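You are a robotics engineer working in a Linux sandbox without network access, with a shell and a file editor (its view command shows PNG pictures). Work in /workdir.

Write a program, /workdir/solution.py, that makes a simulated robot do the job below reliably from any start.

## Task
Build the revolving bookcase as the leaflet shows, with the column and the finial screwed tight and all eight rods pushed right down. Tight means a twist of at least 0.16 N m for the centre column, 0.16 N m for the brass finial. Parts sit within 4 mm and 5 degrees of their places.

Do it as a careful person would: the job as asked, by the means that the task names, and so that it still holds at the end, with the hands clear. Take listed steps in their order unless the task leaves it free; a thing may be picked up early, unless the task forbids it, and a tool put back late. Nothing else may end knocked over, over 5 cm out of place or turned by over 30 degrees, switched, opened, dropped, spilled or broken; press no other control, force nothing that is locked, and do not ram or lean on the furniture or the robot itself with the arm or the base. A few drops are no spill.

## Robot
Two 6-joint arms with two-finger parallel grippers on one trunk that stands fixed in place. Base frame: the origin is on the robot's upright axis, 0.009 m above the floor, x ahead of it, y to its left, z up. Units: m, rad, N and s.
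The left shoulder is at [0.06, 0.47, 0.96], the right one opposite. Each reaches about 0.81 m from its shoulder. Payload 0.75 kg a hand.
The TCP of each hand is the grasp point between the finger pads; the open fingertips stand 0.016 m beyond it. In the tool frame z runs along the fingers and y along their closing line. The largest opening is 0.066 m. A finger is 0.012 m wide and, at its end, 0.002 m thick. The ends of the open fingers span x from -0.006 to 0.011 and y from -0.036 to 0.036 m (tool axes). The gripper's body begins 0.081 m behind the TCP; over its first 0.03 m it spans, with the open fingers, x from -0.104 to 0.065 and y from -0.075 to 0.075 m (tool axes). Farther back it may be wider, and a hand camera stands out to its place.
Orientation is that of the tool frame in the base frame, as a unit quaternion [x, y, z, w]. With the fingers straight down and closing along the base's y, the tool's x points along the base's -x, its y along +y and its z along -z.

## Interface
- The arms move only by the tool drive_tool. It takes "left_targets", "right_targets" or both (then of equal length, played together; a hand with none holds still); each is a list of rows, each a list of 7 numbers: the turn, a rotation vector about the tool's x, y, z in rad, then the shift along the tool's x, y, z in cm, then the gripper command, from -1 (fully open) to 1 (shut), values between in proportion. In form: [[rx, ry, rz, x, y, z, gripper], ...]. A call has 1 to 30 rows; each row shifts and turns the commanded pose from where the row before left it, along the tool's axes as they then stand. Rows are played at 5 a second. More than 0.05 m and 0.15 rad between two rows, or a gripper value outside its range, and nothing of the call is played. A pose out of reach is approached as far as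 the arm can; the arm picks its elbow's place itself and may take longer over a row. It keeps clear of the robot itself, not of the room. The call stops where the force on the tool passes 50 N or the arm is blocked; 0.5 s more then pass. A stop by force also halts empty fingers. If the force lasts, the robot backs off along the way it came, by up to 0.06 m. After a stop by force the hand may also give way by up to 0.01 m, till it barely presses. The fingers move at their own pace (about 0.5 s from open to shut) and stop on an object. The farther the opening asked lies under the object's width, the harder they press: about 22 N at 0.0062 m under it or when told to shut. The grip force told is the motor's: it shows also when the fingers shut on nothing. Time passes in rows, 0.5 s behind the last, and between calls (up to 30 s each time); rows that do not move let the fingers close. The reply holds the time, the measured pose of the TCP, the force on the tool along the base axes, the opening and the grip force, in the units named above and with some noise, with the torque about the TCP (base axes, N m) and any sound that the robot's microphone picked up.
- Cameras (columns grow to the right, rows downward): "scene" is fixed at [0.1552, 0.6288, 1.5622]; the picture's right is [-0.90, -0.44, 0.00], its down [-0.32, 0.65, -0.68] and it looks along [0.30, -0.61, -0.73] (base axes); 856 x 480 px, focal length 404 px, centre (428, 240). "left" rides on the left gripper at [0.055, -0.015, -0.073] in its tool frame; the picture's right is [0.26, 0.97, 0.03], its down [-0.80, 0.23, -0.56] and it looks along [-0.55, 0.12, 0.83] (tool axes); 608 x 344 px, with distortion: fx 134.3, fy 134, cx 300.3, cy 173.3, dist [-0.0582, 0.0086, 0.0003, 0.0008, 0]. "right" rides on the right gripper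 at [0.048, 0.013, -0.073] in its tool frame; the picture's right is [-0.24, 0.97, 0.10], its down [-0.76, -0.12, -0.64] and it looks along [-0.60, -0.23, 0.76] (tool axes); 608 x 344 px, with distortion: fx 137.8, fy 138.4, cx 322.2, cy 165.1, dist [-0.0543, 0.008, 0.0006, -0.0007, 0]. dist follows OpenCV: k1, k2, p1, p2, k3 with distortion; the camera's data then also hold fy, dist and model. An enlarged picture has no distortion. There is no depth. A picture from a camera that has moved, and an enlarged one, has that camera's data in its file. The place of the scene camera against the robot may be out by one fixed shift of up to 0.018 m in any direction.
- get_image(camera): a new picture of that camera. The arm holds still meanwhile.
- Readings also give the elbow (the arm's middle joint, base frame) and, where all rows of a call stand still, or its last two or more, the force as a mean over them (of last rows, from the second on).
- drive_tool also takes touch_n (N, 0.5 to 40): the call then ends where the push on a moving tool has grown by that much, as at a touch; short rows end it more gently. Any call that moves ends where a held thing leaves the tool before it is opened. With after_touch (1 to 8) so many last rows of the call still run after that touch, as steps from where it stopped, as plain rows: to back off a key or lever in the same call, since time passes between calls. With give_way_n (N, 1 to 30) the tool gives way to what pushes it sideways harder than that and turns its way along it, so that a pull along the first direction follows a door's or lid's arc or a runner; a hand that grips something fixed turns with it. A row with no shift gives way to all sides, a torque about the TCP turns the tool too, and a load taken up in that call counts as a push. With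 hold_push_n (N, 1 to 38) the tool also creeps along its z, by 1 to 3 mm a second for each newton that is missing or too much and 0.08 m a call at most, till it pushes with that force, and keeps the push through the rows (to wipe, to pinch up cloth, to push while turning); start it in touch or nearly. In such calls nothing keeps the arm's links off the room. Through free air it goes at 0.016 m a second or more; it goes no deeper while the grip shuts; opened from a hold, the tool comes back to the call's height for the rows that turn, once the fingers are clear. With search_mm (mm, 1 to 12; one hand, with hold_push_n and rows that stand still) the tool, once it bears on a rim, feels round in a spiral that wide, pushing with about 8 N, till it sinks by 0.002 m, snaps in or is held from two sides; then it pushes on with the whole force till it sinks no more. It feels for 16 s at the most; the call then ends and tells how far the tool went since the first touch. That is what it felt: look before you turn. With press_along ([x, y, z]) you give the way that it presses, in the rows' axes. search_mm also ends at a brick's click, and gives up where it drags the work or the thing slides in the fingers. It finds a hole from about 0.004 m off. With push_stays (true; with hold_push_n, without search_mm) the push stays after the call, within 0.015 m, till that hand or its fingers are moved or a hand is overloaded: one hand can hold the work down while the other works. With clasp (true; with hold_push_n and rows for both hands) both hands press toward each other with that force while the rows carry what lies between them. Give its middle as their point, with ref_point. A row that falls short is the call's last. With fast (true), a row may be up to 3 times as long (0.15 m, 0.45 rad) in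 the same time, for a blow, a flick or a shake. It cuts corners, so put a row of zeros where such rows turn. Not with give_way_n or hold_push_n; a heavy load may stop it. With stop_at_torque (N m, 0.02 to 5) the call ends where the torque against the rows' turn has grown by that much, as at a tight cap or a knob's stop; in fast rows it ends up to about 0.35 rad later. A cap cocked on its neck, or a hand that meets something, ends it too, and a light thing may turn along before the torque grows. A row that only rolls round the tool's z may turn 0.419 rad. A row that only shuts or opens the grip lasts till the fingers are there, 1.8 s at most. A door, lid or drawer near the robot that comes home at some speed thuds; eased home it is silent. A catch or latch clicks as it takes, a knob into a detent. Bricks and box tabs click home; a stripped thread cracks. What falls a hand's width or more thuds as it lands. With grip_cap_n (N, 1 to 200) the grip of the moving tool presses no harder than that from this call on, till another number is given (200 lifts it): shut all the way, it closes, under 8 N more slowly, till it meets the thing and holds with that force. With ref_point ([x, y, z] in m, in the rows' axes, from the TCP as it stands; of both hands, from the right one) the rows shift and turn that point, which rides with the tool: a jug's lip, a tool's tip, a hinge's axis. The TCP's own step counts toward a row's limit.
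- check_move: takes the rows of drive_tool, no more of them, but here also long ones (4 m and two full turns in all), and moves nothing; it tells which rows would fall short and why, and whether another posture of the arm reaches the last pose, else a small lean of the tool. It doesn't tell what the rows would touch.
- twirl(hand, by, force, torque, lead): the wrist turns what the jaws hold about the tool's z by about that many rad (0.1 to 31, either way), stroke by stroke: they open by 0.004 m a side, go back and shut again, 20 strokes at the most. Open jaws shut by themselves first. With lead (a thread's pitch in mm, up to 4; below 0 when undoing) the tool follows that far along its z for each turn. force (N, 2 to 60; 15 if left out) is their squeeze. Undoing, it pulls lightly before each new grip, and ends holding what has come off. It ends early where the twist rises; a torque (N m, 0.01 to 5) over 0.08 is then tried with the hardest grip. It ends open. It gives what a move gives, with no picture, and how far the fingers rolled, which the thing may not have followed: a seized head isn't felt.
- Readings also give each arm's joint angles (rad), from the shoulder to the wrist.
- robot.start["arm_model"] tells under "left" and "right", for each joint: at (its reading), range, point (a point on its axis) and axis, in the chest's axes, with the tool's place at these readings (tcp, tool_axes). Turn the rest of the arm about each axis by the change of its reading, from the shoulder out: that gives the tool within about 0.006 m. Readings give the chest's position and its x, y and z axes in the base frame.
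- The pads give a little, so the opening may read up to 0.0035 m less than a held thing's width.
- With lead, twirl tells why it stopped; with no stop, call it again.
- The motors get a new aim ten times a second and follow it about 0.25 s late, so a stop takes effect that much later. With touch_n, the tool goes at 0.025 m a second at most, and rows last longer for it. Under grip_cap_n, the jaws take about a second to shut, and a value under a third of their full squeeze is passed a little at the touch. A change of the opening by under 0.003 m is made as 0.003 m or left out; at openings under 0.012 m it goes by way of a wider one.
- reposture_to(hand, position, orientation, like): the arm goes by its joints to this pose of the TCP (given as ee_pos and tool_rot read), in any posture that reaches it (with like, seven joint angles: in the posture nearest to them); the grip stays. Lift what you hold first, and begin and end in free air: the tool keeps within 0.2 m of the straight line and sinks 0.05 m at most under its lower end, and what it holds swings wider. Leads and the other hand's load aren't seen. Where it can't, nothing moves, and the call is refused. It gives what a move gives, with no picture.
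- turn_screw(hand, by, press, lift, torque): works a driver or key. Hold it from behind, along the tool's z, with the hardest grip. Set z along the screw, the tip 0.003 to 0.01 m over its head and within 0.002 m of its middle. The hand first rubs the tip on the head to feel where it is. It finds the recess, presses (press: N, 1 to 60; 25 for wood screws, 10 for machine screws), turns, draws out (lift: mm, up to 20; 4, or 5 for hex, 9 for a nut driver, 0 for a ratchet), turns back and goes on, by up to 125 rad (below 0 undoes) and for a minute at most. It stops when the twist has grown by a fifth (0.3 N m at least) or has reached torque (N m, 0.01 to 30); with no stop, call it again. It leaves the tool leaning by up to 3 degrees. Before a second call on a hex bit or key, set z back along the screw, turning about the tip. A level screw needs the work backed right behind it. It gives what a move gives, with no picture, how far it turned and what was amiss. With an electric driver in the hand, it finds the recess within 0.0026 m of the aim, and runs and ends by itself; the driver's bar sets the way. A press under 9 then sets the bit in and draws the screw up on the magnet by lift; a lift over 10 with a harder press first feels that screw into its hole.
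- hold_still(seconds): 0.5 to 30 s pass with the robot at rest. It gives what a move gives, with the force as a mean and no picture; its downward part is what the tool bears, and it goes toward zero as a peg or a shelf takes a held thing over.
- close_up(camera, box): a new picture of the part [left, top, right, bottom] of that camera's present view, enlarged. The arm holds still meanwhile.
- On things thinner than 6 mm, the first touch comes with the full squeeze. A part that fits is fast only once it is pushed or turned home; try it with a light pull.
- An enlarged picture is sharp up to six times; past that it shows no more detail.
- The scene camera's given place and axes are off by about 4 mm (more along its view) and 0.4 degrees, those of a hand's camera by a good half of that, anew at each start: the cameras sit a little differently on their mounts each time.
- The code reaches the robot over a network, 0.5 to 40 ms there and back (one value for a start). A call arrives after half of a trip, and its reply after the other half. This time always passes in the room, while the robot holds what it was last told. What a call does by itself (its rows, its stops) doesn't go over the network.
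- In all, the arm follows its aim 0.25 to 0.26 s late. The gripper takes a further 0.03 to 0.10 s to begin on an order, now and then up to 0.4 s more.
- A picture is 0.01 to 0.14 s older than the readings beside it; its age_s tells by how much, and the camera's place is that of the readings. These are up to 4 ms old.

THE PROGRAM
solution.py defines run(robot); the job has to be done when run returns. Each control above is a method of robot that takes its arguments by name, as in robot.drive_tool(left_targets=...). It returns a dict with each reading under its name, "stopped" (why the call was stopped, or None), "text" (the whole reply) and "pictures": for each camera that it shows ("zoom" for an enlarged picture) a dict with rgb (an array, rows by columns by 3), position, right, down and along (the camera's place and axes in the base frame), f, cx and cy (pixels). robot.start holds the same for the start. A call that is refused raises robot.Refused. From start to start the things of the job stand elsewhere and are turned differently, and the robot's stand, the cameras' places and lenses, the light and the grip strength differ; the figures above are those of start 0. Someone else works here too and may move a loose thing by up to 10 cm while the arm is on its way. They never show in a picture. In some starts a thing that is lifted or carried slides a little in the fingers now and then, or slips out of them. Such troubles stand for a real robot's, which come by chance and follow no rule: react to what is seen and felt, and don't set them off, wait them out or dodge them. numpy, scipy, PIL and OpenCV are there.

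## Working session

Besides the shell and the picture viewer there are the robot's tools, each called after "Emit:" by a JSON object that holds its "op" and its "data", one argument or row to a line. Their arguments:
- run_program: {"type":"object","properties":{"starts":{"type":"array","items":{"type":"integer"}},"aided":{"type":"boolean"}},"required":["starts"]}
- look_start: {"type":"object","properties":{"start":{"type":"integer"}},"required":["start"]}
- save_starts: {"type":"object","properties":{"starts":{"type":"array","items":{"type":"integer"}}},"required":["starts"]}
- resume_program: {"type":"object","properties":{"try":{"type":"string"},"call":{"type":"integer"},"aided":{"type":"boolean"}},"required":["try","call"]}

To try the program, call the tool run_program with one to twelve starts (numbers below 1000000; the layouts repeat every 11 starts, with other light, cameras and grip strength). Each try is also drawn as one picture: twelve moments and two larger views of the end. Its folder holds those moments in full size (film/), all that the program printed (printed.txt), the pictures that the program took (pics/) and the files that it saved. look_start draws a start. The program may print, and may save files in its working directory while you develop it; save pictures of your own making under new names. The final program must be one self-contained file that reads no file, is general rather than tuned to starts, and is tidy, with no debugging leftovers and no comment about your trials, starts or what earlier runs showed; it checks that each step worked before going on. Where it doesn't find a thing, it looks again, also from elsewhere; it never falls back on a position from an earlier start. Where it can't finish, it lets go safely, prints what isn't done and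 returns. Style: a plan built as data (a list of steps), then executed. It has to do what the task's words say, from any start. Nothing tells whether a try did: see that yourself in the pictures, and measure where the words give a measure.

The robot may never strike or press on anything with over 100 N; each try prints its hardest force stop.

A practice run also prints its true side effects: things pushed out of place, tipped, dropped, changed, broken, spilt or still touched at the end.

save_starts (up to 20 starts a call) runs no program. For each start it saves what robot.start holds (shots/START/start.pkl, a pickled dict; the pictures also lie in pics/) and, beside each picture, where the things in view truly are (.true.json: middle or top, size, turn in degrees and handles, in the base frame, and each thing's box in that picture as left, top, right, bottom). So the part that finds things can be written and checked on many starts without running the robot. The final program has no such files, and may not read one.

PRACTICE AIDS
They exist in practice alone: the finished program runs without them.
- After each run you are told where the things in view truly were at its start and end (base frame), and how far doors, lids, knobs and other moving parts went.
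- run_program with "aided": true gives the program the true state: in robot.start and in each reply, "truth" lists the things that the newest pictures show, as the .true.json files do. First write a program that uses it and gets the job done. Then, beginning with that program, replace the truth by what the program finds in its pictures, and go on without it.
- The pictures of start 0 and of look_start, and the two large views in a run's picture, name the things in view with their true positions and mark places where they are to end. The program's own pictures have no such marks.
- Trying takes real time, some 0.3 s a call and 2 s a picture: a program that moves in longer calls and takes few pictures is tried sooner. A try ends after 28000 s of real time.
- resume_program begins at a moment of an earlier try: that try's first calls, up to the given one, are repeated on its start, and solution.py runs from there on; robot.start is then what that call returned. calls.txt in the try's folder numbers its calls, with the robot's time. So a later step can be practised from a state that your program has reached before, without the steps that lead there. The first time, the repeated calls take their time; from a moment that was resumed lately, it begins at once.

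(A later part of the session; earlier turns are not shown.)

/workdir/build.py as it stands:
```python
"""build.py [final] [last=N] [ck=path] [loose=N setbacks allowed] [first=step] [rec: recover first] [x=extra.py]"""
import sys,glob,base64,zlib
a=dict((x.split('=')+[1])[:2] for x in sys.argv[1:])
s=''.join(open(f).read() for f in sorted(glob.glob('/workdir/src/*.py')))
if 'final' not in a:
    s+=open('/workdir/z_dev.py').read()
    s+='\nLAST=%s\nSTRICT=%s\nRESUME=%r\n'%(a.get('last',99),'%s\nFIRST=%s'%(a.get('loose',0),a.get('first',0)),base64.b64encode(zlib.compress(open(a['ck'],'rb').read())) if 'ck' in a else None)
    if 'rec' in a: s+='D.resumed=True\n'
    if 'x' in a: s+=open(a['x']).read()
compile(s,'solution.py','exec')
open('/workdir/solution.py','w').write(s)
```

```bash
cd /workdir && cat src/a_geom.py src/b_tree.py src/d_kin.py; python3 build.py final; awk '{ if (length($0)>140) n++; if (length($0)>m) m=length($0)} END {print n, m, NR}' solution.py; python3 -m pyflakes solution.py 2>&1 | head
```

```text
"""Builds the revolving bookcase with two soft arms, guided by fitting part models to pictures."""
import contextlib
import copy
import itertools
from collections import namedtuple

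import cv2
import numpy as np
from scipy.spatial import ConvexHull
from scipy.spatial.transform import Rotation

MM = 0.001
DEG = np.pi / 180
EX, EY, EZ = np.eye(3)


# ---------------------------------------------------------------- geometry

def norm(v):
    return float(np.linalg.norm(v))


def unit(v):
    v = np.asarray(v, float)
    return v / np.maximum(np.linalg.norm(v, axis=-1, keepdims=True), 1e-12)


def turn(vector):
    return cv2.Rodrigues(np.asarray(vector, float))[0]


def turn_of(matrix):
    return Rotation.from_matrix(matrix).as_rotvec()


def pose(place=(0, 0, 0), axes=np.eye(3)):
    out = np.zeros(np.broadcast_shapes(np.shape(place)[:-1], np.shape(axes)[:-2]) + (4, 4))
    out[..., :3, :3], out[..., :3, 3], out[..., 3, 3] = axes, place, 1
    return out


def upright(place, yaw=0.0):
    return pose(place, turn(EZ * yaw))


def inverse(frame):
    return pose(-frame[:3, :3].T @ frame[:3, 3], frame[:3, :3].T)


def apply(frame, points):
    return np.asarray(points, float) @ frame[:3, :3].T + frame[:3, 3]


def shifted(frame, shift):
    return pose(frame[..., :3, 3] + shift, frame[..., :3, :3])


def nudged(frame, step):
    """The frame shifted by step[:3] and turned about its own origin by step[3:], in world axes."""
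    return pose(frame[:3, 3] + step[:3], turn(step[3:]) @ frame[:3, :3])


def gap(goal, frame):
    """The step that nudges the frame onto the goal."""
    return np.r_[goal[:3, 3] - frame[:3, 3], turn_of(goal[:3, :3] @ frame[:3, :3].T)]


def bearing(v):
    return float(np.arctan2(v[1], v[0]))


def heading(angle):
    return np.array([np.cos(angle), np.sin(angle), 0.0])


def wrap(angle, period=2 * np.pi):
    return (angle + period / 2) % period - period / 2


def level(v):
    return np.array([v[0], v[1], 0.0])


def away(points, place):
    return np.linalg.norm((points - place)[..., :2], axis=-1)


def tilt(frame):
    return float(np.arccos(np.clip(frame[2, 2], -1, 1)))


def swing(a, b):
    """The smallest rotation that takes the direction a to b."""
    axis = np.cross(a, b)
    return turn(unit(axis) * np.arctan2(norm(axis), np.dot(a, b)))


def twist_of(matrix):
    """The part of a rotation that turns about the vertical."""
    return float(np.arctan2(matrix[1, 0] - matrix[0, 1], matrix[0, 0] + matrix[1, 1]))


def squared_up(columns):
    u, _, v = np.linalg.svd(np.array(columns, float).T)
    return u @ v


# ---------------------------------------------------------------- poses and the doubt about them

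def twists(frame, point):
    """How a point shifts and turns, in world axes, per shift and turn of the frame along its own axes."""
    axes = frame[:3, :3]
    return np.block([[axes, np.cross(axes.T, point - frame[:3, 3]).T], [np.zeros((3, 3)), axes]])


def spread(shift, angle):
    """Standard deviations of a pose, from mm and degrees."""
    return np.r_[np.broadcast_to(shift, 3) * MM, np.broadcast_to(angle, 3) * DEG]


class Node:
    """A frame that rides on a parent."""

    def __init__(self, offset, parent=None):
        self.offset, self.parent, self.slot = offset, parent, None

    @property
    def frame(self):
        return self.offset if self.parent is None else self.parent.frame @ self.offset

    @property
    def place(self):
        return self.frame[:3, 3].copy()

    @property
    def axis(self):
        return self.frame[:3, 2].copy()

    @property
    def yaw(self):
        return bearing(self.frame[:3, 0])

    def motions(self, point):
        return twists(self.frame, point)

    def correct(self, step):
        self.offset = self.offset @ pose(step[:3], turn(step[3:]))


class Body(Node):
    """A shape at a pose."""

    def __init__(self, kind, frame=np.eye(4), size=1.0):
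        super().__init__(frame)
        self.kind, self.size, self.shapes, self.outline = kind, size, SHAPES[kind], CORNERS[kind]

    def twin(self, frame, growth=0.0):
        other = copy.copy(self)
        other.offset, other.parent, other.slot, other.size = frame, None, None, self.size * (1 + growth)
        return other

    def filled(self, places):
        """A twin of a holder, in one piece with the parts that stand at the given places in it."""
        other = self.twin(self.frame)
        other.shapes = self.shapes + [Moved(SHAPES[HOLDERS[self.kind][0]][0], place) for place in places]
        other.outline = np.concatenate([shape.corners() for shape in other.shapes])
        return other

    @property
    def play(self):
        """How far its edges may seem out of place: what stands in a holder is loose, and a lying rod mirrors the table."""
        return 2 * MM if len(self.shapes) > len(SHAPES[self.kind]) else 1 * MM * (self.kind == "rod" and tilt(self.frame) > 1)

    def at(self, points):
        return apply(self.frame, np.asarray(points, float) * self.size * MM)

    def local(self, points):
        return apply(inverse(self.frame), points) / (self.size * MM)

    def corners(self):
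        return self.at(self.outline)

    def ball(self):
        """Middle and radius of a sphere around the body."""
        low, high = self.outline.min(0), self.outline.max(0)
        return self.at((low + high) / 2), norm(high - low) / 2 * self.size * MM

    def distance(self, points):
        local = self.local(points)
        return np.min([shape.distance(local) for shape in self.shapes], axis=0) * self.size * MM

    def seat(self, frame):
        """The world pose of a frame that is given in the body's own mm."""
        return self.frame @ pose(frame[..., :3, 3] * self.size * MM, frame[..., :3, :3])


def skin_of(part, frames):
    """Points all over a part that stands at a frame, or at each of several."""
    points = np.concatenate([shape.skin() for shape in part.shapes]) * part.size * MM
    return points @ np.swapaxes(frames[..., :3, :3], -1, -2) + frames[..., None, :3, 3]


def gaps(points, radii, bodies):
    """The least gap, up to 0.1 m, between each row of spheres and the bodies."""
    out = np.full(points.shape[:2], 0.1)
    radii = np.broadcast_to(radii, out.shape)
    for body in bodies:
        middle, radius = body.ball()
        near = ((points - middle) ** 2).sum(-1) < (radius + radii + 0.06) ** 2
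        if near.any():
            out[near] = np.minimum(out[near], body.distance(points[near]) - radii[near])
    return out.min(1)


class Belief:
    """One Kalman filter over the kit's size, the arms' and cameras' calibration and the poses of all parts."""

    def __init__(self):
        self.size, self.nodes = 1.0, []
        self.covariance = np.array([[0.04 ** 2]])

    def add(self, node, deviations):
        count = len(self.covariance)
        node.slot = slice(count, count + len(deviations))
        self.covariance = np.pad(self.covariance, (0, len(deviations)))
        self.nodes.append(node)
        self.reset(node, deviations)
        return node

    def reset(self, node, deviations):
        self.covariance[node.slot, :] = self.covariance[:, node.slot] = 0
        self.covariance[node.slot, node.slot] = np.diag(np.square(deviations))

    def jacobian(self, node, point):
        out = np.zeros((6, len(self.covariance)))
        while node is not None:
            if node.slot is not None:
                out[:, node.slot] = node.motions(point)
            node = node.parent
        return out

    def loosen(self, node, deviations, about=None):
        """Adds doubt along and about the axes of the given frame."""
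        about = node.frame if about is None else about
        root = np.linalg.solve(node.motions(node.place), twists(about, node.place)) * deviations
        self.covariance[node.slot, node.slot] += root @ root.T

    def put(self, node, parent, frame, deviations, about=None):
        """Starts afresh on a node's pose."""
        node.parent, node.offset = parent, inverse(parent.frame) @ frame
        if node.slot is None:
            self.add(node, np.zeros(6))
        self.reset(node, np.zeros(6))
        self.loosen(node, deviations, about)

    def attach(self, node, parent):
        """Lets a node ride on another parent, keeping all that is known of its pose."""
        frame, point = node.frame, node.place
        change = np.eye(len(self.covariance))
        change[node.slot] = np.linalg.solve(node.motions(point), self.jacobian(node, point) - self.jacobian(parent, point))
        self.covariance = change @ self.covariance @ change.T
        node.parent, node.offset = parent, inverse(parent.frame) @ frame

    def relation(self, node, other, point):
        """Jacobian and covariance of a node's shift at a point, its turn and its growth, against another node."""
        rows = np.vstack([self.jacobian(node, point) - self.jacobian(other, point), np.eye(1, len(self.covariance))])
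        return rows, rows @ self.covariance @ rows.T

    def doubt(self, node, other, point):
        return np.sqrt(np.abs(np.diag(self.relation(node, other, point)[1])[:6]))

    def sighting(self, body, camera):
        """As relation, with the error that any one picture of the body has."""
        rows, covariance = self.relation(body, camera, body.place)
        corners = body.corners()
        middle, length = corners.mean(0), np.ptp(corners, axis=0).max()
        error = 0.15 * MM + 0.2 * MM * norm(middle - camera.place)
        root = np.eye(7)
        root[:6, :6] = twists(pose(middle), body.place)
        root[:3, 6] = body.place - middle
        root = root * np.r_[[error] * 3, [2 * error / length] * 3, 2.5 * error / length]
        return rows, covariance + root @ root.T

    def absorb(self, fit):
        """Takes a fit into account."""
        body, camera = fit.body, fit.view.camera
        seen, done = inverse(fit.view.frame) @ fit.found.frame, 0
        for _ in range(3):
            rows, covariance = self.sighting(body, camera)
            error = np.r_[gap(camera.frame @ seen, body.frame), fit.found.size / body.size - 1]
            gain = self.covariance @ rows.T @ np.linalg.inv(np.eye(7) + fit.information @ covariance)
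            step = gain @ (fit.gradient + fit.information @ (error + (rows * done).sum(1)))
            self.correct(step - done)
            done = step
        self.covariance -= gain @ fit.information @ rows @ self.covariance
        self.covariance = (self.covariance + self.covariance.T) / 2
        fit.view.frame = camera.frame

    def correct(self, step):
        self.size *= 1 + step[0]
        for node in self.nodes:
            node.correct(step[node.slot])
            if isinstance(node, Body):
                node.size = self.size


# ---------------------------------------------------------------- arm kinematics

UPPER_ARM, FOREARM, HAND_LENGTH, ELBOW_BEND = 0.30585, 0.3, 0.1998, 0.196
POINTING_DOWN = np.diag([-1.0, 1.0, -1.0])
TOOL_AT_ZERO = turn(-EY * np.pi / 2) @ POINTING_DOWN
JOINT_RANGE = np.array([[-2.4, -1.2, 0.42, -2.6, 0.3, -2.9], [2.4, 1.17, 2.6, 2.6, 2.14, 2.9]])


def rotations(axis, angles):
    """Rotation matrices about the x, y or z axis (0, 1, 2) for an array of angles."""
    out = np.zeros(np.shape(angles) + (3, 3))
    i, j = (axis + 1) % 3, (axis + 2) % 3
    out[..., axis, axis] = 1
    out[..., i, i] = out[..., j, j] = np.cos(angles)
    out[..., j, i] = np.sin(angles)
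    out[..., i, j] = -np.sin(angles)
    return out


def attitude(towards, lean=0.0, roll=0.0):
    """Tool axes with the fingers pointing down, leaned towards a bearing and then rolled."""
    return rotations(2, towards) @ rotations(1, -np.asarray(lean)) @ POINTING_DOWN @ rotations(2, roll)


class Linkage(Node):
    """An arm's geometry. Its corrections are six joint offsets and a shift and turn of its base."""

    def __init__(self, shoulder):
        super().__init__(np.eye(4))
        self.base, self.zero, self.joints = pose(shoulder), np.zeros(6), np.zeros(6)

    def chain(self, joints):
        """Elbows, joint axes and tool poses for an array of joint readings."""
        q = np.moveaxis(joints + self.zero, -1, 0)
        waist = self.base[:3, :3] @ rotations(2, q[0])
        fore = waist @ rotations(1, q[1] + q[2] - np.pi / 2)
        hand = fore @ rotations(0, q[3]) @ rotations(1, q[4])
        elbow = self.base[:3, 3] + UPPER_ARM * (waist @ rotations(1, q[1] + ELBOW_BEND))[..., 2]
        tool = np.zeros(q.shape[1:] + (4, 4))
        tool[..., :3, :3] = hand @ rotations(0, q[5]) @ TOOL_AT_ZERO
        tool[..., :3, 3] = elbow + FOREARM * fore[..., 0] + HAND_LENGTH * hand[..., 0]
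        tool[..., 3, 3] = 1
        return elbow, np.stack([waist[..., 2], waist[..., 1], waist[..., 1], fore[..., 0], hand[..., 1], hand[..., 0]], -2), tool

    def forward(self, joints):
        return self.chain(joints)[2]

    def solve(self, tool):
        """Joint readings for an array of tool poses; not a number where out of reach."""
        tool = inverse(self.base) @ tool
        x, y, z = np.moveaxis(tool[..., :3, 3] - HAND_LENGTH * tool[..., :3, 2], -1, 0)
        square = x * x + y * y + z * z
        with np.errstate(invalid="ignore"):
            lift = np.arccos((UPPER_ARM ** 2 + square - FOREARM ** 2) / (2 * UPPER_ARM * np.sqrt(square)))
            elbow = np.pi + ELBOW_BEND - np.arccos((UPPER_ARM ** 2 + FOREARM ** 2 - square) / (2 * UPPER_ARM * FOREARM))
        waist, shoulder = np.arctan2(y, x), np.arctan2(np.hypot(x, y), z) - lift - ELBOW_BEND
        fore = rotations(2, waist) @ rotations(1, shoulder + elbow - np.pi / 2)
        m = np.swapaxes(fore, -1, -2) @ tool[..., :3, :3] @ TOOL_AT_ZERO.T
        return np.stack([waist, shoulder, elbow, np.arctan2(m[..., 1, 0], -m[..., 2, 0]),
                         np.arccos(np.clip(m[..., 0, 0], -1, 1)), np.arctan2(m[..., 0, 1], m[..., 0, 2])], -1) - self.zero

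    def jacobian(self, joints, point):
        elbow, axes, tool = self.chain(joints)
        pivots = np.array([self.base[:3, 3]] * 2 + [elbow] + [apply(tool, -HAND_LENGTH * EZ)] * 3)
        return np.vstack([np.cross(axes, point - pivots).T, axes.T])

    def read(self, joints):
        self.joints, self.offset = joints, self.forward(joints)

    def motions(self, point):
        return np.hstack([self.jacobian(self.joints, point), twists(self.base, point)])

    def correct(self, step):
        self.zero = self.zero + step[:6]
        self.base = self.base @ pose(step[6:9], turn(step[9:]))
        self.read(self.joints)
8 149 2475
python3.13: No module named pyflakes
```

```bash
cd /workdir && ls && cat fk.sh && wc -l src/*.py solution.py
```

```text
bak
build.py
ck
dd.py
dev.py
e1.py
e2.py
e3.py
e4.py
e5.py
ed.py
ev.py
exp
fake.py
fake_extra.py
fk.sh
fp.sh
l.sh
mont.py
o.sh
off.py
pics
plans.sh
plot.py
q.py
runs
shots
show_truth.py
slides.py
sol_028.py
solution.py
sp.py
src
st.py
st2.py
start0
t1.py
t10.py
t11.py
t12.py
t2.py
t3.py
t4.py
t5.py
t6.py
t7.py
t8.py
t9.py
tools.py
top.py
v
xc.py
xc2.py
xd.py
xe.py
xr.py
z_dev.py
#!/bin/bash
cd /workdir; (timeout 550 python3 fake.py ck/s{0,1,2,3,4}/ck0000.pkl & timeout 550 python3 fake.py ck/s{5,7,8,9,10}/ck0000.pkl; wait)
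   105 src/a_geom.py
   239 src/b_shapes.py
   199 src/b_tree.py
   289 src/c_vision.py
    78 src/d_kin.py
   219 src/e_arm.py
   199 src/f_scene.py
   160 src/g_plan.py
   538 src/h_hands.py
   449 src/i_job.py
  2475 solution.py
  4950 total
```

```bash
cd /workdir && diff -r bak/src_041 src
```

```text
diff -r bak/src_041/f_scene.py src/f_scene.py
169c169,170
<                 close += [max((refit(view, fit.found.frame, reach, reach) for reach in (1, 3, 5)), key=merit)] if view else []
---
>                 rivals = [rival.found.frame for rival in (rough if fallen else [fit]) if norm(rival.found.place - fit.found.place) < 0.012]
>                 close += [max((refit(view, frame, reach, reach) for frame in rivals for reach in (1, 3, 5)), key=merit)] if view else []
diff -r bak/src_041/h_hands.py src/h_hands.py
35c35,36
< STROKE, PITCH, TIGHT = 2.3, 1.4 * MM, 0.18
---
> STROKE, PITCH = 2.3, 1.4 * MM
> TIGHT, AMPLE = 0.2, 0.12  # N m: the twist asked for plus the wrist's friction, and the excess over it to be gathered
263a265,268
>     def slipped(self, arm):
>         """Whether the fingers have closed much further than on the part as it was taken."""
>         return arm.width < max(self.girth - 10 * MM, 2 * MM)
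> 
266a272,273
>         if self.slipped(arm):
>             raise Setback(f"the {part.kind} has slipped")
371c378,380
<         """After a setback: draws the hand up, and opens it unless it still carries a part that would fall."""
---
>         """After a setback: draws the hand up, and opens it unless it still carries a part that would fall.
> 
>         A part that hangs by its tip is first lowered to where it stood."""
375c384
<             home = self.origin[0]
---
>             home, move = self.origin
377c386,390
<             if threaded or arm.width < max(self.girth - 12 * MM, 2 * MM):
---
>             if self.slipped(arm) and arm.width > 5 * MM and home.parent is self.scene.table:
>                 with contextlib.suppress(Setback):
>                     self.pilot.travel(arm, shifted(home.frame @ move.hold, 60 * MM * EZ))
>                     arm.sink(home.frame @ move.hold, 5.0)
>             if threaded or self.slipped(arm):
404,412c417,422
<     def wind(self, arm, force=0.0):
<         """Turns the gripped part clockwise, as far as the wrist goes; tells whether it got tight on the way."""
<         stiff = False
<         while arm.joints[5] < STROKE - 0.1:
<             arm.press(force, min(0.4 if stiff else 0.77, STROKE - arm.joints[5]))
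<             if stiff and arm.torque[2] > TIGHT:
<                 return True
<             stiff = arm.torque[2] > TIGHT
<         return False
---
>     def wind(self, arm, force=0.0, excess=0.0):
>         """Turns the gripped part clockwise for one stroke, or until it is tight; adds up the twist read in excess of tight."""
>         while arm.joints[5] < STROKE - 0.1 and excess < AMPLE:
>             arm.press(force, min(0.4 if excess else 0.77, STROKE - arm.joints[5]))
>             excess += max(arm.torque[2] - TIGHT, 0)
>         return excess
431,432c441,442
<         arm, handle = move.arm, move.handle
<         for _ in range(11):
---
>         arm, handle, excess = move.arm, move.handle, 0.0
>         for _ in range(13):
440c450
<             tight = self.wind(arm)
---
>             excess = self.wind(arm, excess=excess)
442,443c452,453
<             self.let_go(arm, handle, headroom(part, handle) if tight else 5 * MM)
<             if tight:
---
>             self.let_go(arm, handle, 5 * MM if excess < AMPLE else headroom(part, handle))
>             if excess >= AMPLE:
```

```bash
cd /workdir && cat src/h_hands.py
```

```text
# ---------------------------------------------------------------- taking, carrying and setting down

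Handle = namedtuple("Handle", "spots pad opening leans cants", defaults=[(0,)])
Move = namedtuple("Move", "cost arm handle hold choice")

STANDING = {
    "foot": Handle([(0, 0, 48)], (2, 6), 44, range(0, 61, 10)),
    "ring": Handle([(0, 0, 6)], (3, 13), 64, range(-10, 31, 10)),
    "shelf": Handle([(0, 0, 25)], (3, 13), 64, range(-10, 51, 10)),
    "column": Handle([(0, 0, 114)], (1, 13), 62, range(-10, 51, 10)),
    "partition": Handle([(x, 0, 134) for x in (0, -22, 22, -44, 44)], (3, 13), 32, range(-70, 71, 10), range(-25, 26, 5)),
    "top": Handle([(0, 0, 17)], (3, 13), 64, range(-10, 41, 10)),
    "rod": Handle([(0, 0, 180)], (3, 13), 34, range(-30, 61, 10)),
    "finial": Handle([(0, 0, 7)], (1, 13), 54, range(-10, 31, 10)),
}
ACROSS = [side * lean for side in (1, -1) for lean in (45, 50, 60, 75, 90, 110, 130)]
LYING = {
    "ring": Handle([(0, 0, 8)], (3, 11), 64, ACROSS),
    "column": Handle([(0, 0, z) for z in (74, 40, 8, 117)], (3, 8), 52, ACROSS),
    "rod": Handle([(0, 0, z) for z in (179, 145, 110, 75, 40)], (3, 13.5), 24, ACROSS),
    "finial": Handle([(0, 0, 8)], (3, 9), 48, ACROSS),
}
OUTER_END = Handle([(x, 0, z) for x in (-54, 54) for z in (60, 85)], (3, 13), 30, [*range(-90, -49, 10), *range(50, 91, 10)])
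IN_GRIP = spread([1, 0.3, 1], [1.2, 2, 1])
SLIPPED = spread([2, 0.3, 3], [2, 6, 3])
SEATED = spread([0.3, 0.3, 0.7], [0.4, 0.4, 2])
LOOSE = {
    ("shelf", "foot"): spread(0.3, [0.3, 0.3, 6]),
    ("top", "column"): spread(0.3, [0.2, 0.2, 6]),
    ("partition", "shelf"): spread([0.5, 0.5, 2], [3, 0.4, 0.2]),
    ("rod", "shelf"): spread([1, 1, 4], [1.5, 1.5, 0]),
}
STROKE, PITCH = 2.3, 1.4 * MM
TIGHT, AMPLE = 0.2, 0.12  # N m: the twist asked for plus the wrist's friction, and the excess over it to be gathered


def lies(part, frame):
    return part.kind in LYING and tilt(frame) > 1


def holds_on(part, frame, liking=None, handle=None):
    """The handle of a part that rests at a frame, the tool poses on it in the part's frame, and what each costs."""
    lying = lies(part, frame)
    handle = handle or (LYING if lying else STANDING)[part.kind]
    spins = bearing(-frame[2, :3]) + np.arange(-24, 25, 8) * DEG if lying else [0, np.pi] if part.kind == "partition" else SPINS
    spot, spin, lean, cant = (grid.ravel() for grid in np.meshgrid(
        range(len(handle.spots)), spins, np.array(handle.leans) * DEG, np.array(handle.cants) * DEG))
    axes = rotations(2, spin + np.pi * (lying & (lean < 0))) @ rotations(1, -lean) @ rotations(0, cant) @ POINTING_DOWN
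    spots = np.array(handle.spots)[spot] * part.size * MM
    cost = 0.8 * lean ** 2 + 30 * cant ** 2 + 10 * (axes[:, :, 1] @ frame[2, :3]) ** 2 + 600 * spots[:, 0] ** 2 + lying * np.sqrt(spot)
    return handle, pose(spots - axes @ pad(handle), axes), cost + (liking(axes) if liking else 0)


def squeezed(holds, handle):
    """The holds once the part is free, and the fingers have pressed it nearly square with them."""
    cant = np.arcsin(holds[..., 1, 2] * holds[..., 1, 1].round()) * (len(handle.cants) > 1)
    return holds @ pose(pad(handle), rotations(0, cant - np.clip(cant, -5 * DEG, 5 * DEG))) @ pose(-pad(handle))


def plumb(axes):
    """Allows only holds along the part's axis."""
    return np.where(axes[:, 2, 2] < -0.999, 0, np.inf)


def leverage(arm, tools):
    """A cost for tool poses so far out that the shoulder can hardly raise a board there."""
    return 3 * ramp(away(tools[:, :3, 3] - 0.13 * tools[:, :3, 2], arm.shoulder), 0.48, 0.56) ** 2


def pad(handle):
    return MM * np.array([handle.pad[0], 0, handle.pad[1]])


def tool_for(part, frame, shift=np.zeros(3)):
    """The tool pose that has the held part at a frame."""
    return shifted(frame, shift) @ inverse(part.offset)


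def in_holder(part):
    return getattr(part.parent, "kind", None) in HOLDERS


def headroom(part, handle):
    """How far over its hold the hand is clear of a part, or the part clear of its holder."""
    return max(50 * MM, part.corners()[:, 2].max() - part.at(handle.spots[0])[2] + 20 * MM)


class Hands:
    """Picks parts up, carries them and lowers them into place."""

    def __init__(self, scene):
        self.scene, self.belief, self.pilot = scene, scene.belief, Pilot(scene)
        self.focus, self.posts, self.origin, self.girth, self.lost = None, {}, None, 0.0, None
        self.fumbled = []

    def effort(self, arm, tools, rise):
        cost = 0.5 * sum(awkwardness(arm.linkage.solve(shifted(tools, height * EZ))) for height in (0, rise))
        return np.where(tools[..., 2, 3] - HAND_LENGTH * tools[..., 2, 2] > self.scene.height + 60 * MM, cost, np.inf)

    def crowded(self, arm, tools, cost, rise, part, handle):
        """The costs of the cheapest tool poses, raised where the hand has little room; infinite for the rest."""
        order = np.argsort(cost)[:min(500, np.isfinite(cost).sum())]
        out = np.full(len(cost), np.inf)
        if len(order):
            room = np.min([self.pilot.elbow_room(arm, arm.linkage.solve(shifted(tools[order], height * EZ)), handle.opening * MM, part)
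                           for height in (4 * MM, rise / 2, rise)], axis=0)
            out[order] = np.where(room > 7 * MM, cost[order] + ramp(room, 25 * MM, 7 * MM) ** 2, np.inf)
        return out

    def grips(self, arm, part, liking=None):
        """The handle of a part, the holds on it that an arm can take, and what each costs."""
        handle, holds, cost = holds_on(part, part.frame, liking)
        picks, lift = part.frame @ holds, headroom(part, handle)
        for tool in self.fumbled:
            cost = cost + ramp(np.linalg.norm((picks - tool) * [1, 1, 1, 20], axis=(1, 2)), 1.2, 0)
        cost = self.crowded(arm, picks, cost + self.effort(arm, picks, lift), lift, part, handle)
        return handle, holds[np.isfinite(cost)], cost[np.isfinite(cost)]

    def plan(self, part, goals, rise, liking=None, extra=0.0, manner=None):
        """The best way to carry a part to one of the goal frames, or None.

        Costs come from the liking for each hold, the extra for each goal and the manner of each last tool pose."""
        moves = []
        for arm in self.scene.arms:
            handle, holds, cost = self.grips(arm, part, liking)
            if len(holds) and len(goals):
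                places = (goals[:, None] @ squeezed(holds, handle)).reshape(-1, 4, 4)
                total = np.add.outer(np.broadcast_to(extra, len(goals)), cost).ravel() + self.effort(arm, places, rise)
                total = self.crowded(arm, places, total + (manner(arm, places) if manner else 0), rise, part, handle)
                choice, hold = divmod(int(total.argmin()), len(holds))
                moves.append(Move(total.min(), arm, handle, holds[hold], choice))
        return min((move for move in moves if np.isfinite(move.cost)), key=lambda move: move.cost, default=None)

    def onward(self, part, stops, goals, rise, liking):
        """For each frame where the part might be stood on its way, the least cost of going on from there."""
        if not (len(stops) and len(goals)):
            return np.full(len(stops), np.inf)
        _, holds, cost = holds_on(part, stops[0], liking)
        return np.min([(self.effort(arm, stops[:, None] @ holds, 80 * MM) + cost
                        + self.effort(arm, goals[:, None] @ holds, rise).min(0)).min(1) for arm in self.scene.arms], axis=0)

    def employ(self, arm):
        """Gives the table to one arm, while the other watches the focus; with none, both park."""
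        focus = arm and self.focus
        for other in self.scene.arms:
            if other is not arm and self.posts.get(other.name, other) is not focus:
                self.posts.pop(other.name, None)
                if focus is None:
                    self.pilot.park(other)
                else:
                    self.pilot.watch(other, *focus)
                self.posts[other.name] = focus
        self.posts.pop(arm and arm.name, None)

    def leeway(self, part):
        """What may have moved when a part is not where it was."""
        for arm in self.scene.arms:
            if part is arm.load:
                return part, SLIPPED, arm.tool.frame @ pose(14 * MM * EZ)
        if in_holder(part):
            return part.parent, 0.25 * SLID, part.parent.frame
        while part.parent is not self.scene.table:
            if (part.kind, part.parent.kind) in LOOSE:
                return part, LOOSE[part.kind, part.parent.kind], part.frame
            part = part.parent
        return part, SLID, pose(part.ball()[0])

    def sees(self, part, *cameras):
        """Updates a part from the first camera that shows it, beginning with the given ones; tells whether one did."""
        cameras = dict.fromkeys((*cameras, self.scene.camera, *(arm.camera for arm in self.scene.arms)))
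        return any((self.scene.look(camera, part, self.leeway(part)) or 0) >= TRUSTED for camera in cameras)

    def confirm(self, part, *cameras):
        if not self.sees(part, *cameras):
            raise Setback(f"the {part.kind} is not where it was")

    def outlooks(self, part):
        """Cameras to look at a part with: as they stand, and then those of hands that are brought up to it."""
        arms = sorted(self.scene.arms, key=lambda arm: away(part.place, arm.shoulder))
        yield from (arms[0].camera, self.scene.camera, arms[1].camera)
        for arm in arms * 2:
            with contextlib.suppress(Setback):
                self.employ(arm)
                self.pilot.inspect(arm, part, *[(0.22, 0.4), (0.4, 1.45)] * (part.kind == "partition"))
                yield arm.camera

    def examine(self, part):
        """Confirms a part, if need be by going to look at it."""
        if not any((self.scene.look(camera, part, self.leeway(part)) or 0) >= TRUSTED for camera in self.outlooks(part)):
            raise Setback(f"the {part.kind} is not where it was")

    def gauge(self, part, *cameras):
        """Measures how a part sits, from as many places as it takes, beginning with the given cameras."""
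        if part.parent is not self.scene.table:
            self.belief.loosen(*self.leeway(part))
        for camera in itertools.chain(cameras, self.outlooks(part)):
            self.scene.look(camera, part, self.leeway(part))
            spot = part.at(STANDING[part.kind].spots).mean(0)
            if any(self.belief.doubt(part, other, spot)[:3].max() < 1.5 * MM for other in (part.parent, camera)):
                return
        raise Setback(f"the pictures do not show how the {part.kind} sits")

    def seize(self, part, move):
        """Comes down on a part with a look at each stage, and shuts the fingers on it. A hold that fails is shunned after."""
        arm, handle = move.arm, move.handle
        self.fumbled.append(part.frame @ move.hold)
        self.employ(arm)
        arm.opening, lift = handle.opening * MM, headroom(part, handle)
        self.pilot.travel(arm, shifted(part.frame @ move.hold, lift * EZ))
        for height, tolerance in ((0.7 * lift, 4 * MM), (4 * MM, 2.5 * MM)):
            self.confirm(part, arm.camera)
            arm.settle(shifted(part.frame @ move.hold, height * EZ), tolerance)
        self.confirm(part, arm.camera)
        self.pinch(part, arm, handle, apply(part.frame @ move.hold, pad(handle)))
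        self.fumbled.pop()

    def pinch(self, part, arm, handle, spot):
        arm.trim(Node(pose(pad(handle)), arm.tool), spot, tolerance=0.7 * MM)
        arm.jaws(0)
        across = arm.tool.frame[:3, 1]
        self.girth = 2 * (0.1 - cast_rays(spot - 0.1 * across, across[None], [part])[0][0])
        if not -min(5 * MM, 0.65 * self.girth) < arm.width - self.girth < 3 * MM:
            arm.jaws(handle.opening * MM)
            raise Setback(f"the fingers missed the {part.kind}")

    def take(self, part, move):
        arm, lift = move.arm, headroom(part, move.handle)
        self.seize(part, move)
        spot = apply(part.frame @ move.hold, pad(move.handle))
        across = arm.tool.frame[:3, 1]
        centred = shifted(part.frame, across * (across @ (arm.tool.place - spot)))
        self.origin = Node(part.offset, part.parent), move
        self.scene.put(part, arm.tool, centred, IN_GRIP, arm.tool.frame @ pose(pad(move.handle)))
        arm.load = part
        arm.settle(self.pilot.above(arm, lift), 4 * MM)
        righting = inverse(squeezed(move.hold, move.handle)) @ move.hold
        part.offset = righting @ part.offset
        self.belief.loosen(part, np.r_[np.zeros(3), 0.4 * turn_of(righting[:3, :3])], arm.tool.frame @ pose(pad(move.handle)))
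        self.sight(arm)

    def drag(self, part, move, shift):
        """Slides a seized part over the table. The more it has to be led, the more of its weight the hand takes."""
        arm, lead, done = move.arm, np.zeros(3), np.zeros(3)
        start, origin = arm.tool.frame, part.frame
        for _ in range(20):
            stage = done + unit(shift - done) * min(norm(shift - done), 25 * MM)
            goal = arm.linkage.solve(shifted(start, stage + lead + (2 * MM + 0.25 * norm(lead)) * EZ))
            if norm(shift - done) < 4 * MM or norm(lead) > 45 * MM or not np.isfinite(goal).all():
                break
            arm.send([goal + np.sign(goal - arm.joints - SHOULDER) * PLAY] * 2, 4 * MM)
            done = level(arm.tool.place - start[:3, 3])
            lead += 0.6 * (stage - done)
            self.scene.rest(part, shifted(origin, done), spread([5, 5, 0.1], 0))
        self.let_go(arm, move.handle, 70 * MM)
        self.confirm(part, arm.camera)

    def let_go(self, arm, handle, rise):
        arm.load = None
        arm.ease()
        arm.jaws(handle.opening * MM)
        arm.glide(self.pilot.above(arm, rise))

    def slipped(self, arm):
        """Whether the fingers have closed much further than on the part as it was taken."""
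        return arm.width < max(self.girth - 10 * MM, 2 * MM)

    def sight(self, arm, host=None):
        """Updates the part in the hand, and the part that is to take it, from every camera that looks their way."""
        scene, part, leeway = self.scene, arm.load, self.leeway(arm.load)
        if self.slipped(arm):
            raise Setback(f"the {part.kind} has slipped")
        self.belief.loosen(part, 0.1 * SLIPPED, leeway[2])
        cameras = [arm.camera, scene.camera] + [scene.other(arm).camera] * bool(self.focus)
        # Too little shows of the foot or the column to tell from it that the whole bookcase has slid.
        play = host and host.kind not in ("foot", "column") and self.leeway(host)
        if host and max(scene.look(camera, host, play) or 0 for camera in cameras) < TRUSTED:
            self.review(arm)
        for slip in (SLIPPED, 2.5 * SLIPPED):
            shares = {scene.look(camera, part, (part, slip, leeway[2])) for camera in cameras} - {None}
            if not shares or max(shares) >= TRUSTED:
                return
        if max(shares) < DOUBTFUL:
            raise Setback(f"the {part.kind} is not as it was in the fingers")

    def bring(self, arm, goal, depth, aside=np.zeros(3)):
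        """Carries the part in the hand to where it begins to enter the goal node, the given depth over it."""
        self.pilot.travel(arm, tool_for(arm.load, goal.frame, aside + (depth + 22 * MM) * EZ))
        self.sight(arm, goal.parent)
        arm.settle(tool_for(arm.load, goal.frame, aside + (depth + 14 * MM) * EZ), 3 * MM, arm.load)

    def shortfall(self, arm, goal):
        """Eases off after a descent, and tells how far over its goal the part in the hand came to a stop."""
        lowest = arm.joints
        arm.ease()
        self.sight(arm)
        return (arm.linkage.forward(lowest) @ arm.load.offset)[2, 3] - goal.place[2]

    def lower(self, arm, goal, depth, slack=2.5 * MM):
        """Feeds the part in the hand down to the goal node. Where it catches or twists, it is lifted a little and aimed anew."""
        part, height = arm.load, depth
        for attempt in range(12):
            nudge = 0.5 * MM * np.sqrt(max(attempt - 1, 0)) * heading(2.4 * attempt)
            arm.settle(tool_for(part, goal.frame, nudge + (height + 6 * MM) * EZ), 2 * MM, part)
            self.sight(arm, goal.parent)
            arm.trim(part, goal.place + nudge + height * EZ, 6 * MM)
            if min(height, depth) < 11 * MM:
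                arm.sink(tool_for(part, goal.frame, -2 * MM * EZ), 5.0, swinging=True)
            elif arm.sink(tool_for(part, goal.frame, (height - 2.5 * MM) * EZ), 6.0, swinging=True):
                arm.sink(tool_for(part, goal.frame, nudge - 2 * MM * EZ))
            height = self.shortfall(arm, goal)
            if height < slack and (abs(wrap(part.yaw - goal.yaw)) < 4 * DEG or part.kind != "top"):
                return
            if attempt % 3 == 2:
                self.review(arm)
        raise Setback(f"the {part.kind} does not go down")

    def plunge(self, arm, goal, depth):
        """Runs a rod that is through the top board down into the shelf.

        The board holds its neck, so the wrist aims its tip; after a miss, to one side and the other of the hole as seen."""
        rod, misses, neck = arm.load, 0, pose(0.16 * EZ)
        for attempt in range(14):
            sway = turn(arm.tool.frame[:3, 1] @ goal.frame[:3, :3] * (-1) ** misses * (misses // 2) * DEG)
            aim = Node(neck @ pose(axes=sway) @ inverse(neck), goal)
            mouth = arm.linkage.solve(tool_for(rod, aim.frame, depth * EZ))
            arm.settle(arm.linkage.forward(mouth + SHOULDER * 5 * MM / arm.levers[2, 1]), 1.5 * MM, rod)
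            self.sight(arm, goal.parent)
            way = arm.linkage.jacobian(arm.joints, rod.place)[:3, 1]
            if away(rod.place + way * (aim.place[2] + depth - rod.place[2]) / way[2], aim.place) < (2 + 0.1 * attempt) * MM:
                arm.sink(tool_for(rod, aim.frame, -2 * MM * EZ), 5.0, swinging=True)
                if self.shortfall(arm, goal) < 4 * MM:
                    return
                misses += 1
        raise Setback("the rod does not find its hole in the shelf")

    def release(self, move, goal, rise):
        """Lets go of a part that has been lowered to its goal, once the hand no longer holds it askew."""
        arm, part = move.arm, move.arm.load
        self.square(arm, move.handle, tool_for(part, goal.frame))
        self.scene.put(part, goal.parent, goal.frame, SEATED)
        self.let_go(arm, move.handle, rise)
        self.review(arm)

    def seat(self, move, goal, depth, slack=2.5 * MM):
        self.bring(move.arm, goal, depth)
        self.lower(move.arm, goal, depth, slack)
        self.release(move, goal, depth + 15 * MM)

    def square(self, arm, handle, tool):
        """Shifts the pads, at their present height, to where the given tool pose has them."""
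        pads = Node(pose(pad(handle)), arm.tool)
        arm.trim(pads, pads.place + level(apply(tool, pad(handle)) - pads.place), tolerance=0.7 * MM)

    def regoal(self, arm, goals, rise, liking):
        """The move that takes the part in the hand, as it is now held, to the nearest goal within reach; else None."""
        move, tools = self.origin[1], tool_for(arm.load, goals)
        cost = self.effort(arm, tools, rise) + 5 * np.linalg.norm(tools - arm.tool.frame, axis=(1, 2))
        cost += liking(move.hold[None, :3, :3]) if liking else 0
        return move._replace(choice=cost.argmin()) if np.isfinite(cost).any() else None

    def put_back(self):
        """Returns the part in the hand to where it was taken from."""
        home, move = self.origin
        if home.parent is self.scene.table:
            self.set_down(move, home.frame)
        else:
            self.seat(move, home, 32 * MM, 10 * MM)

    def put_down(self):
        """Lowers the part in the hand onto whatever is below it, and lets go."""
        move = self.origin[1]
        move.arm.sink(shifted(move.arm.tool.frame, (self.scene.height - move.arm.tool.place[2]) * EZ), 5.0)
        self.let_go(move.arm, move.handle, 50 * MM)

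    def disengage(self, arm):
        """After a setback: draws the hand up, and opens it unless it still carries a part that would fall.

        A part that hangs by its tip is first lowered to where it stood."""
        part = arm.load
        arm.ease()
        if part:
            home, move = self.origin
            threaded = home.parent is self.scene.the("top") and part.place[2] < home.place[2] + 30 * MM
            if self.slipped(arm) and arm.width > 5 * MM and home.parent is self.scene.table:
                with contextlib.suppress(Setback):
                    self.pilot.travel(arm, shifted(home.frame @ move.hold, 60 * MM * EZ))
                    arm.sink(home.frame @ move.hold, 5.0)
            if threaded or self.slipped(arm):
                arm.load, self.lost = None, (home if threaded else part).place
                self.scene.put(part, home.parent, home.frame, spread([2, 2, 0.5], [1, 1, 2]))
        if not arm.load:
            arm.jaws(max(arm.opening, min(arm.width + 22 * MM, WIDEST)))
        arm.glide(self.pilot.above(arm, 15 * MM if arm.load else 50 * MM))

    def review(self, arm):
        """Looks how far the bookcase slid, and its boards turned, under the hand."""
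        scene = self.scene
        self.belief.loosen(scene.the("foot"), 0.1 * SLID)
        for part in self.boards or [scene.the("foot")]:
            self.belief.loosen(part, spread(0, [0, 0, 1.5]))
            views = [scene.view(camera, part.corners(), 30 * MM) for camera in (scene.camera, scene.other(arm).camera)]
            if max(scene.observe(view, part, self.leeway(part)) or 0 for view in views) < TRUSTED:
                self.reacquire(part, views)

    def reacquire(self, board, views):
        """Finds a board of the bookcase that has turned or slid a long way."""
        start, slid = board.offset, self.leeway(self.scene.the("foot"))
        self.belief.loosen(board, spread(0, [0, 0, 5]))
        for angle in sorted(np.arange(-40, 41, 10) * DEG, key=abs):
            board.offset = start @ upright(np.zeros(3), angle)
            if any((self.scene.observe(view, board, slid) or 0) >= TRUSTED for view in views):
                return
        board.offset = start

    def wind(self, arm, force=0.0, excess=0.0):
        """Turns the gripped part clockwise for one stroke, or until it is tight; adds up the twist read in excess of tight."""
        while arm.joints[5] < STROKE - 0.1 and excess < AMPLE:
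            arm.press(force, min(0.4 if excess else 0.77, STROKE - arm.joints[5]))
            excess += max(arm.torque[2] - TIGHT, 0)
        return excess

    def start_thread(self, arm, goal):
        """Sets the part in the hand on its thread and gives it a first turn, until it withstands a light pull."""
        part = arm.load
        goal.offset = goal.offset @ upright(np.zeros(3), arm.linkage.solve(tool_for(part, goal.frame))[5] + STROKE)
        for _ in range(4):
            self.bring(arm, goal, 5 * MM)
            self.lower(arm, goal, 5 * MM, 2 * MM)
            self.wind(arm, 5.0)
            height = arm.tool.place[2]
            arm.press(-6.0)
            if arm.tool.place[2] < height + 3 * MM:
                return
            arm.glide(self.pilot.above(arm, 15 * MM))
        raise Setback(f"the {part.kind} does not catch the thread")

    def tighten(self, part, move):
        """Screws a part down, stroke by stroke, with the open fingers already around it."""
        arm, handle, excess = move.arm, move.handle, 0.0
        for _ in range(13):
            arm.follow(np.linspace(arm.joints, np.r_[arm.joints[:5], -STROKE], 4)[1:])
            self.belief.loosen(part, spread([0, 0, 0.5], 0))
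            self.review(arm)
            self.confirm(part, self.scene.other(arm).camera, arm.camera)
            spot, axes = part.at(handle.spots[0]), swing(arm.tool.axis, -EZ) @ arm.tool.frame[:3, :3]
            arm.settle(pose(spot - axes @ pad(handle) + 2 * MM * EZ, axes), 2.5 * MM)
            self.pinch(part, arm, handle, spot)
            excess = self.wind(arm, excess=excess)
            part.offset = shifted(part.offset, -PITCH * (arm.joints[5] + STROKE) / (2 * np.pi) * EZ)
            self.let_go(arm, handle, 5 * MM if excess < AMPLE else headroom(part, handle))
            if excess >= AMPLE:
                return
        raise Setback(f"the {part.kind} does not get tight")

    def revolve(self, parts, angle):
        """Turns the bookcase on its foot by one of the given parts."""
        hub, stages = pose(self.scene.the("foot").place), 1 + int(abs(angle) / (31 * DEG))
        arc = hub @ pose(axes=rotations(2, np.linspace(0, angle, 15 * stages + 1))) @ inverse(hub)
        choices = []
        for part, arm in itertools.product(parts, self.scene.arms):
            outward = unit(level(part.place - hub[:3, 3])) @ part.frame[:3, :3]
            handle, holds, cost = self.grips(arm, part, lambda axes: 3 * (axes[:, :, 1] @ outward) ** 2 + 300 * axes[:, 2, 1] ** 2)
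            cost = cost + self.effort(arm, arc[::5, None] @ part.frame @ holds, 50 * MM).max(0) - 25 * holds[:, :3, 3] @ outward
            choices += [(Move(cost[k], arm, handle, holds[k], 0), part) for k in np.flatnonzero(np.isfinite(cost))]
        if not choices:
            raise Setback("nothing by which to turn the bookcase is within reach")
        move, part = min(choices, key=lambda choice: choice[0].cost)
        self.seize(part, move)
        for stage in np.split(move.arm.linkage.solve(arc[1:] @ move.arm.tool.frame), stages):
            move.arm.follow(stage, 0.3)
            self.spin(angle / stages)
        self.review(move.arm)
        self.square(move.arm, move.handle, part.frame @ move.hold)
        self.let_go(move.arm, move.handle, 40 * MM)
        self.review(move.arm)

    def flank(self, part):
        """The best way to come from the side at where a partition's outer end belongs."""
        frame, moves = upright(part.place, part.yaw), []
        handle, holds, liking = holds_on(part, frame, handle=OUTER_END)
        for arm in self.scene.arms:
            cost = liking
            for tools in frame @ holds @ pose(np.outer([0, -60 * MM], EZ))[:, None]:
                cost = self.crowded(arm, tools, cost + self.effort(arm, tools, 0), 0, part, handle)
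            moves.append(Move(cost.min(), arm, handle, holds[cost.argmin()], 0))
        return min(moves, key=lambda move: move.cost)

    def right(self, part):
        """Stands a leaning partition up, by shutting the fingers where its outer end belongs."""
        cost, arm, handle, hold, _ = self.flank(part)
        if not np.isfinite(cost):
            raise Setback("the leaning partition is out of reach")
        self.employ(arm)
        arm.opening = handle.opening * MM
        self.pilot.travel(arm, upright(part.place, part.yaw) @ hold @ pose(-60 * MM * EZ))
        part.offset = upright(part.offset[:3, 3], bearing(part.offset[:, 0]))
        self.confirm(part.parent, arm.camera)
        for back in (22 * MM, 0):
            arm.settle(part.frame @ hold @ pose(-back * EZ), 1.5 * MM)
        self.pinch(part, arm, handle, apply(part.frame @ hold, pad(handle)))
        self.let_go(arm, handle, 60 * MM)
        self.review(arm)

    @property
    def boards(self):
        """The boards that are on the bookcase's axis."""
        return [board for board in map(self.scene.the, ("shelf", "top")) if board.parent in self.scene.parts]

    def spin(self, angle):
        for board in self.boards:
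            board.offset = board.offset @ upright(np.zeros(3), angle)

    def present(self, levers, angles, planner):
        """Revolves the bookcase, by one of the levers, to the angle at which the planner finds the best move."""
        def cost_after(angle):
            self.spin(angle)
            move = planner()
            self.spin(-angle)
            return min(move.cost if move else 99, 99) + 0.3 * abs(angle) + 0.15 * bool(angle)

        best = min(angles, key=cost_after)
        count = int(np.ceil(abs(best) / (91 * DEG)))
        for _ in range(count):
            self.revolve(levers, best / count)

    def set_down(self, move, goal):
        """Stands the part in the hand on the table, and lets go once the table bears it."""
        arm, part = move.arm, move.arm.load
        self.pilot.travel(arm, tool_for(part, goal, 35 * MM * EZ))
        self.sight(arm)
        arm.settle(tool_for(part, goal, 8 * MM * EZ), 3 * MM, part)
        if arm.sink(tool_for(part, goal, -10 * MM * EZ), 5.0):
            raise Setback(f"nothing bears the {part.kind} here")
        self.scene.rest(part, pose(part.place, goal[:3, :3]), spread([2, 2, 0.1], [0, 0, 2]))
        self.let_go(arm, move.handle, headroom(part, move.handle))
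        self.confirm(part, arm.camera)
```

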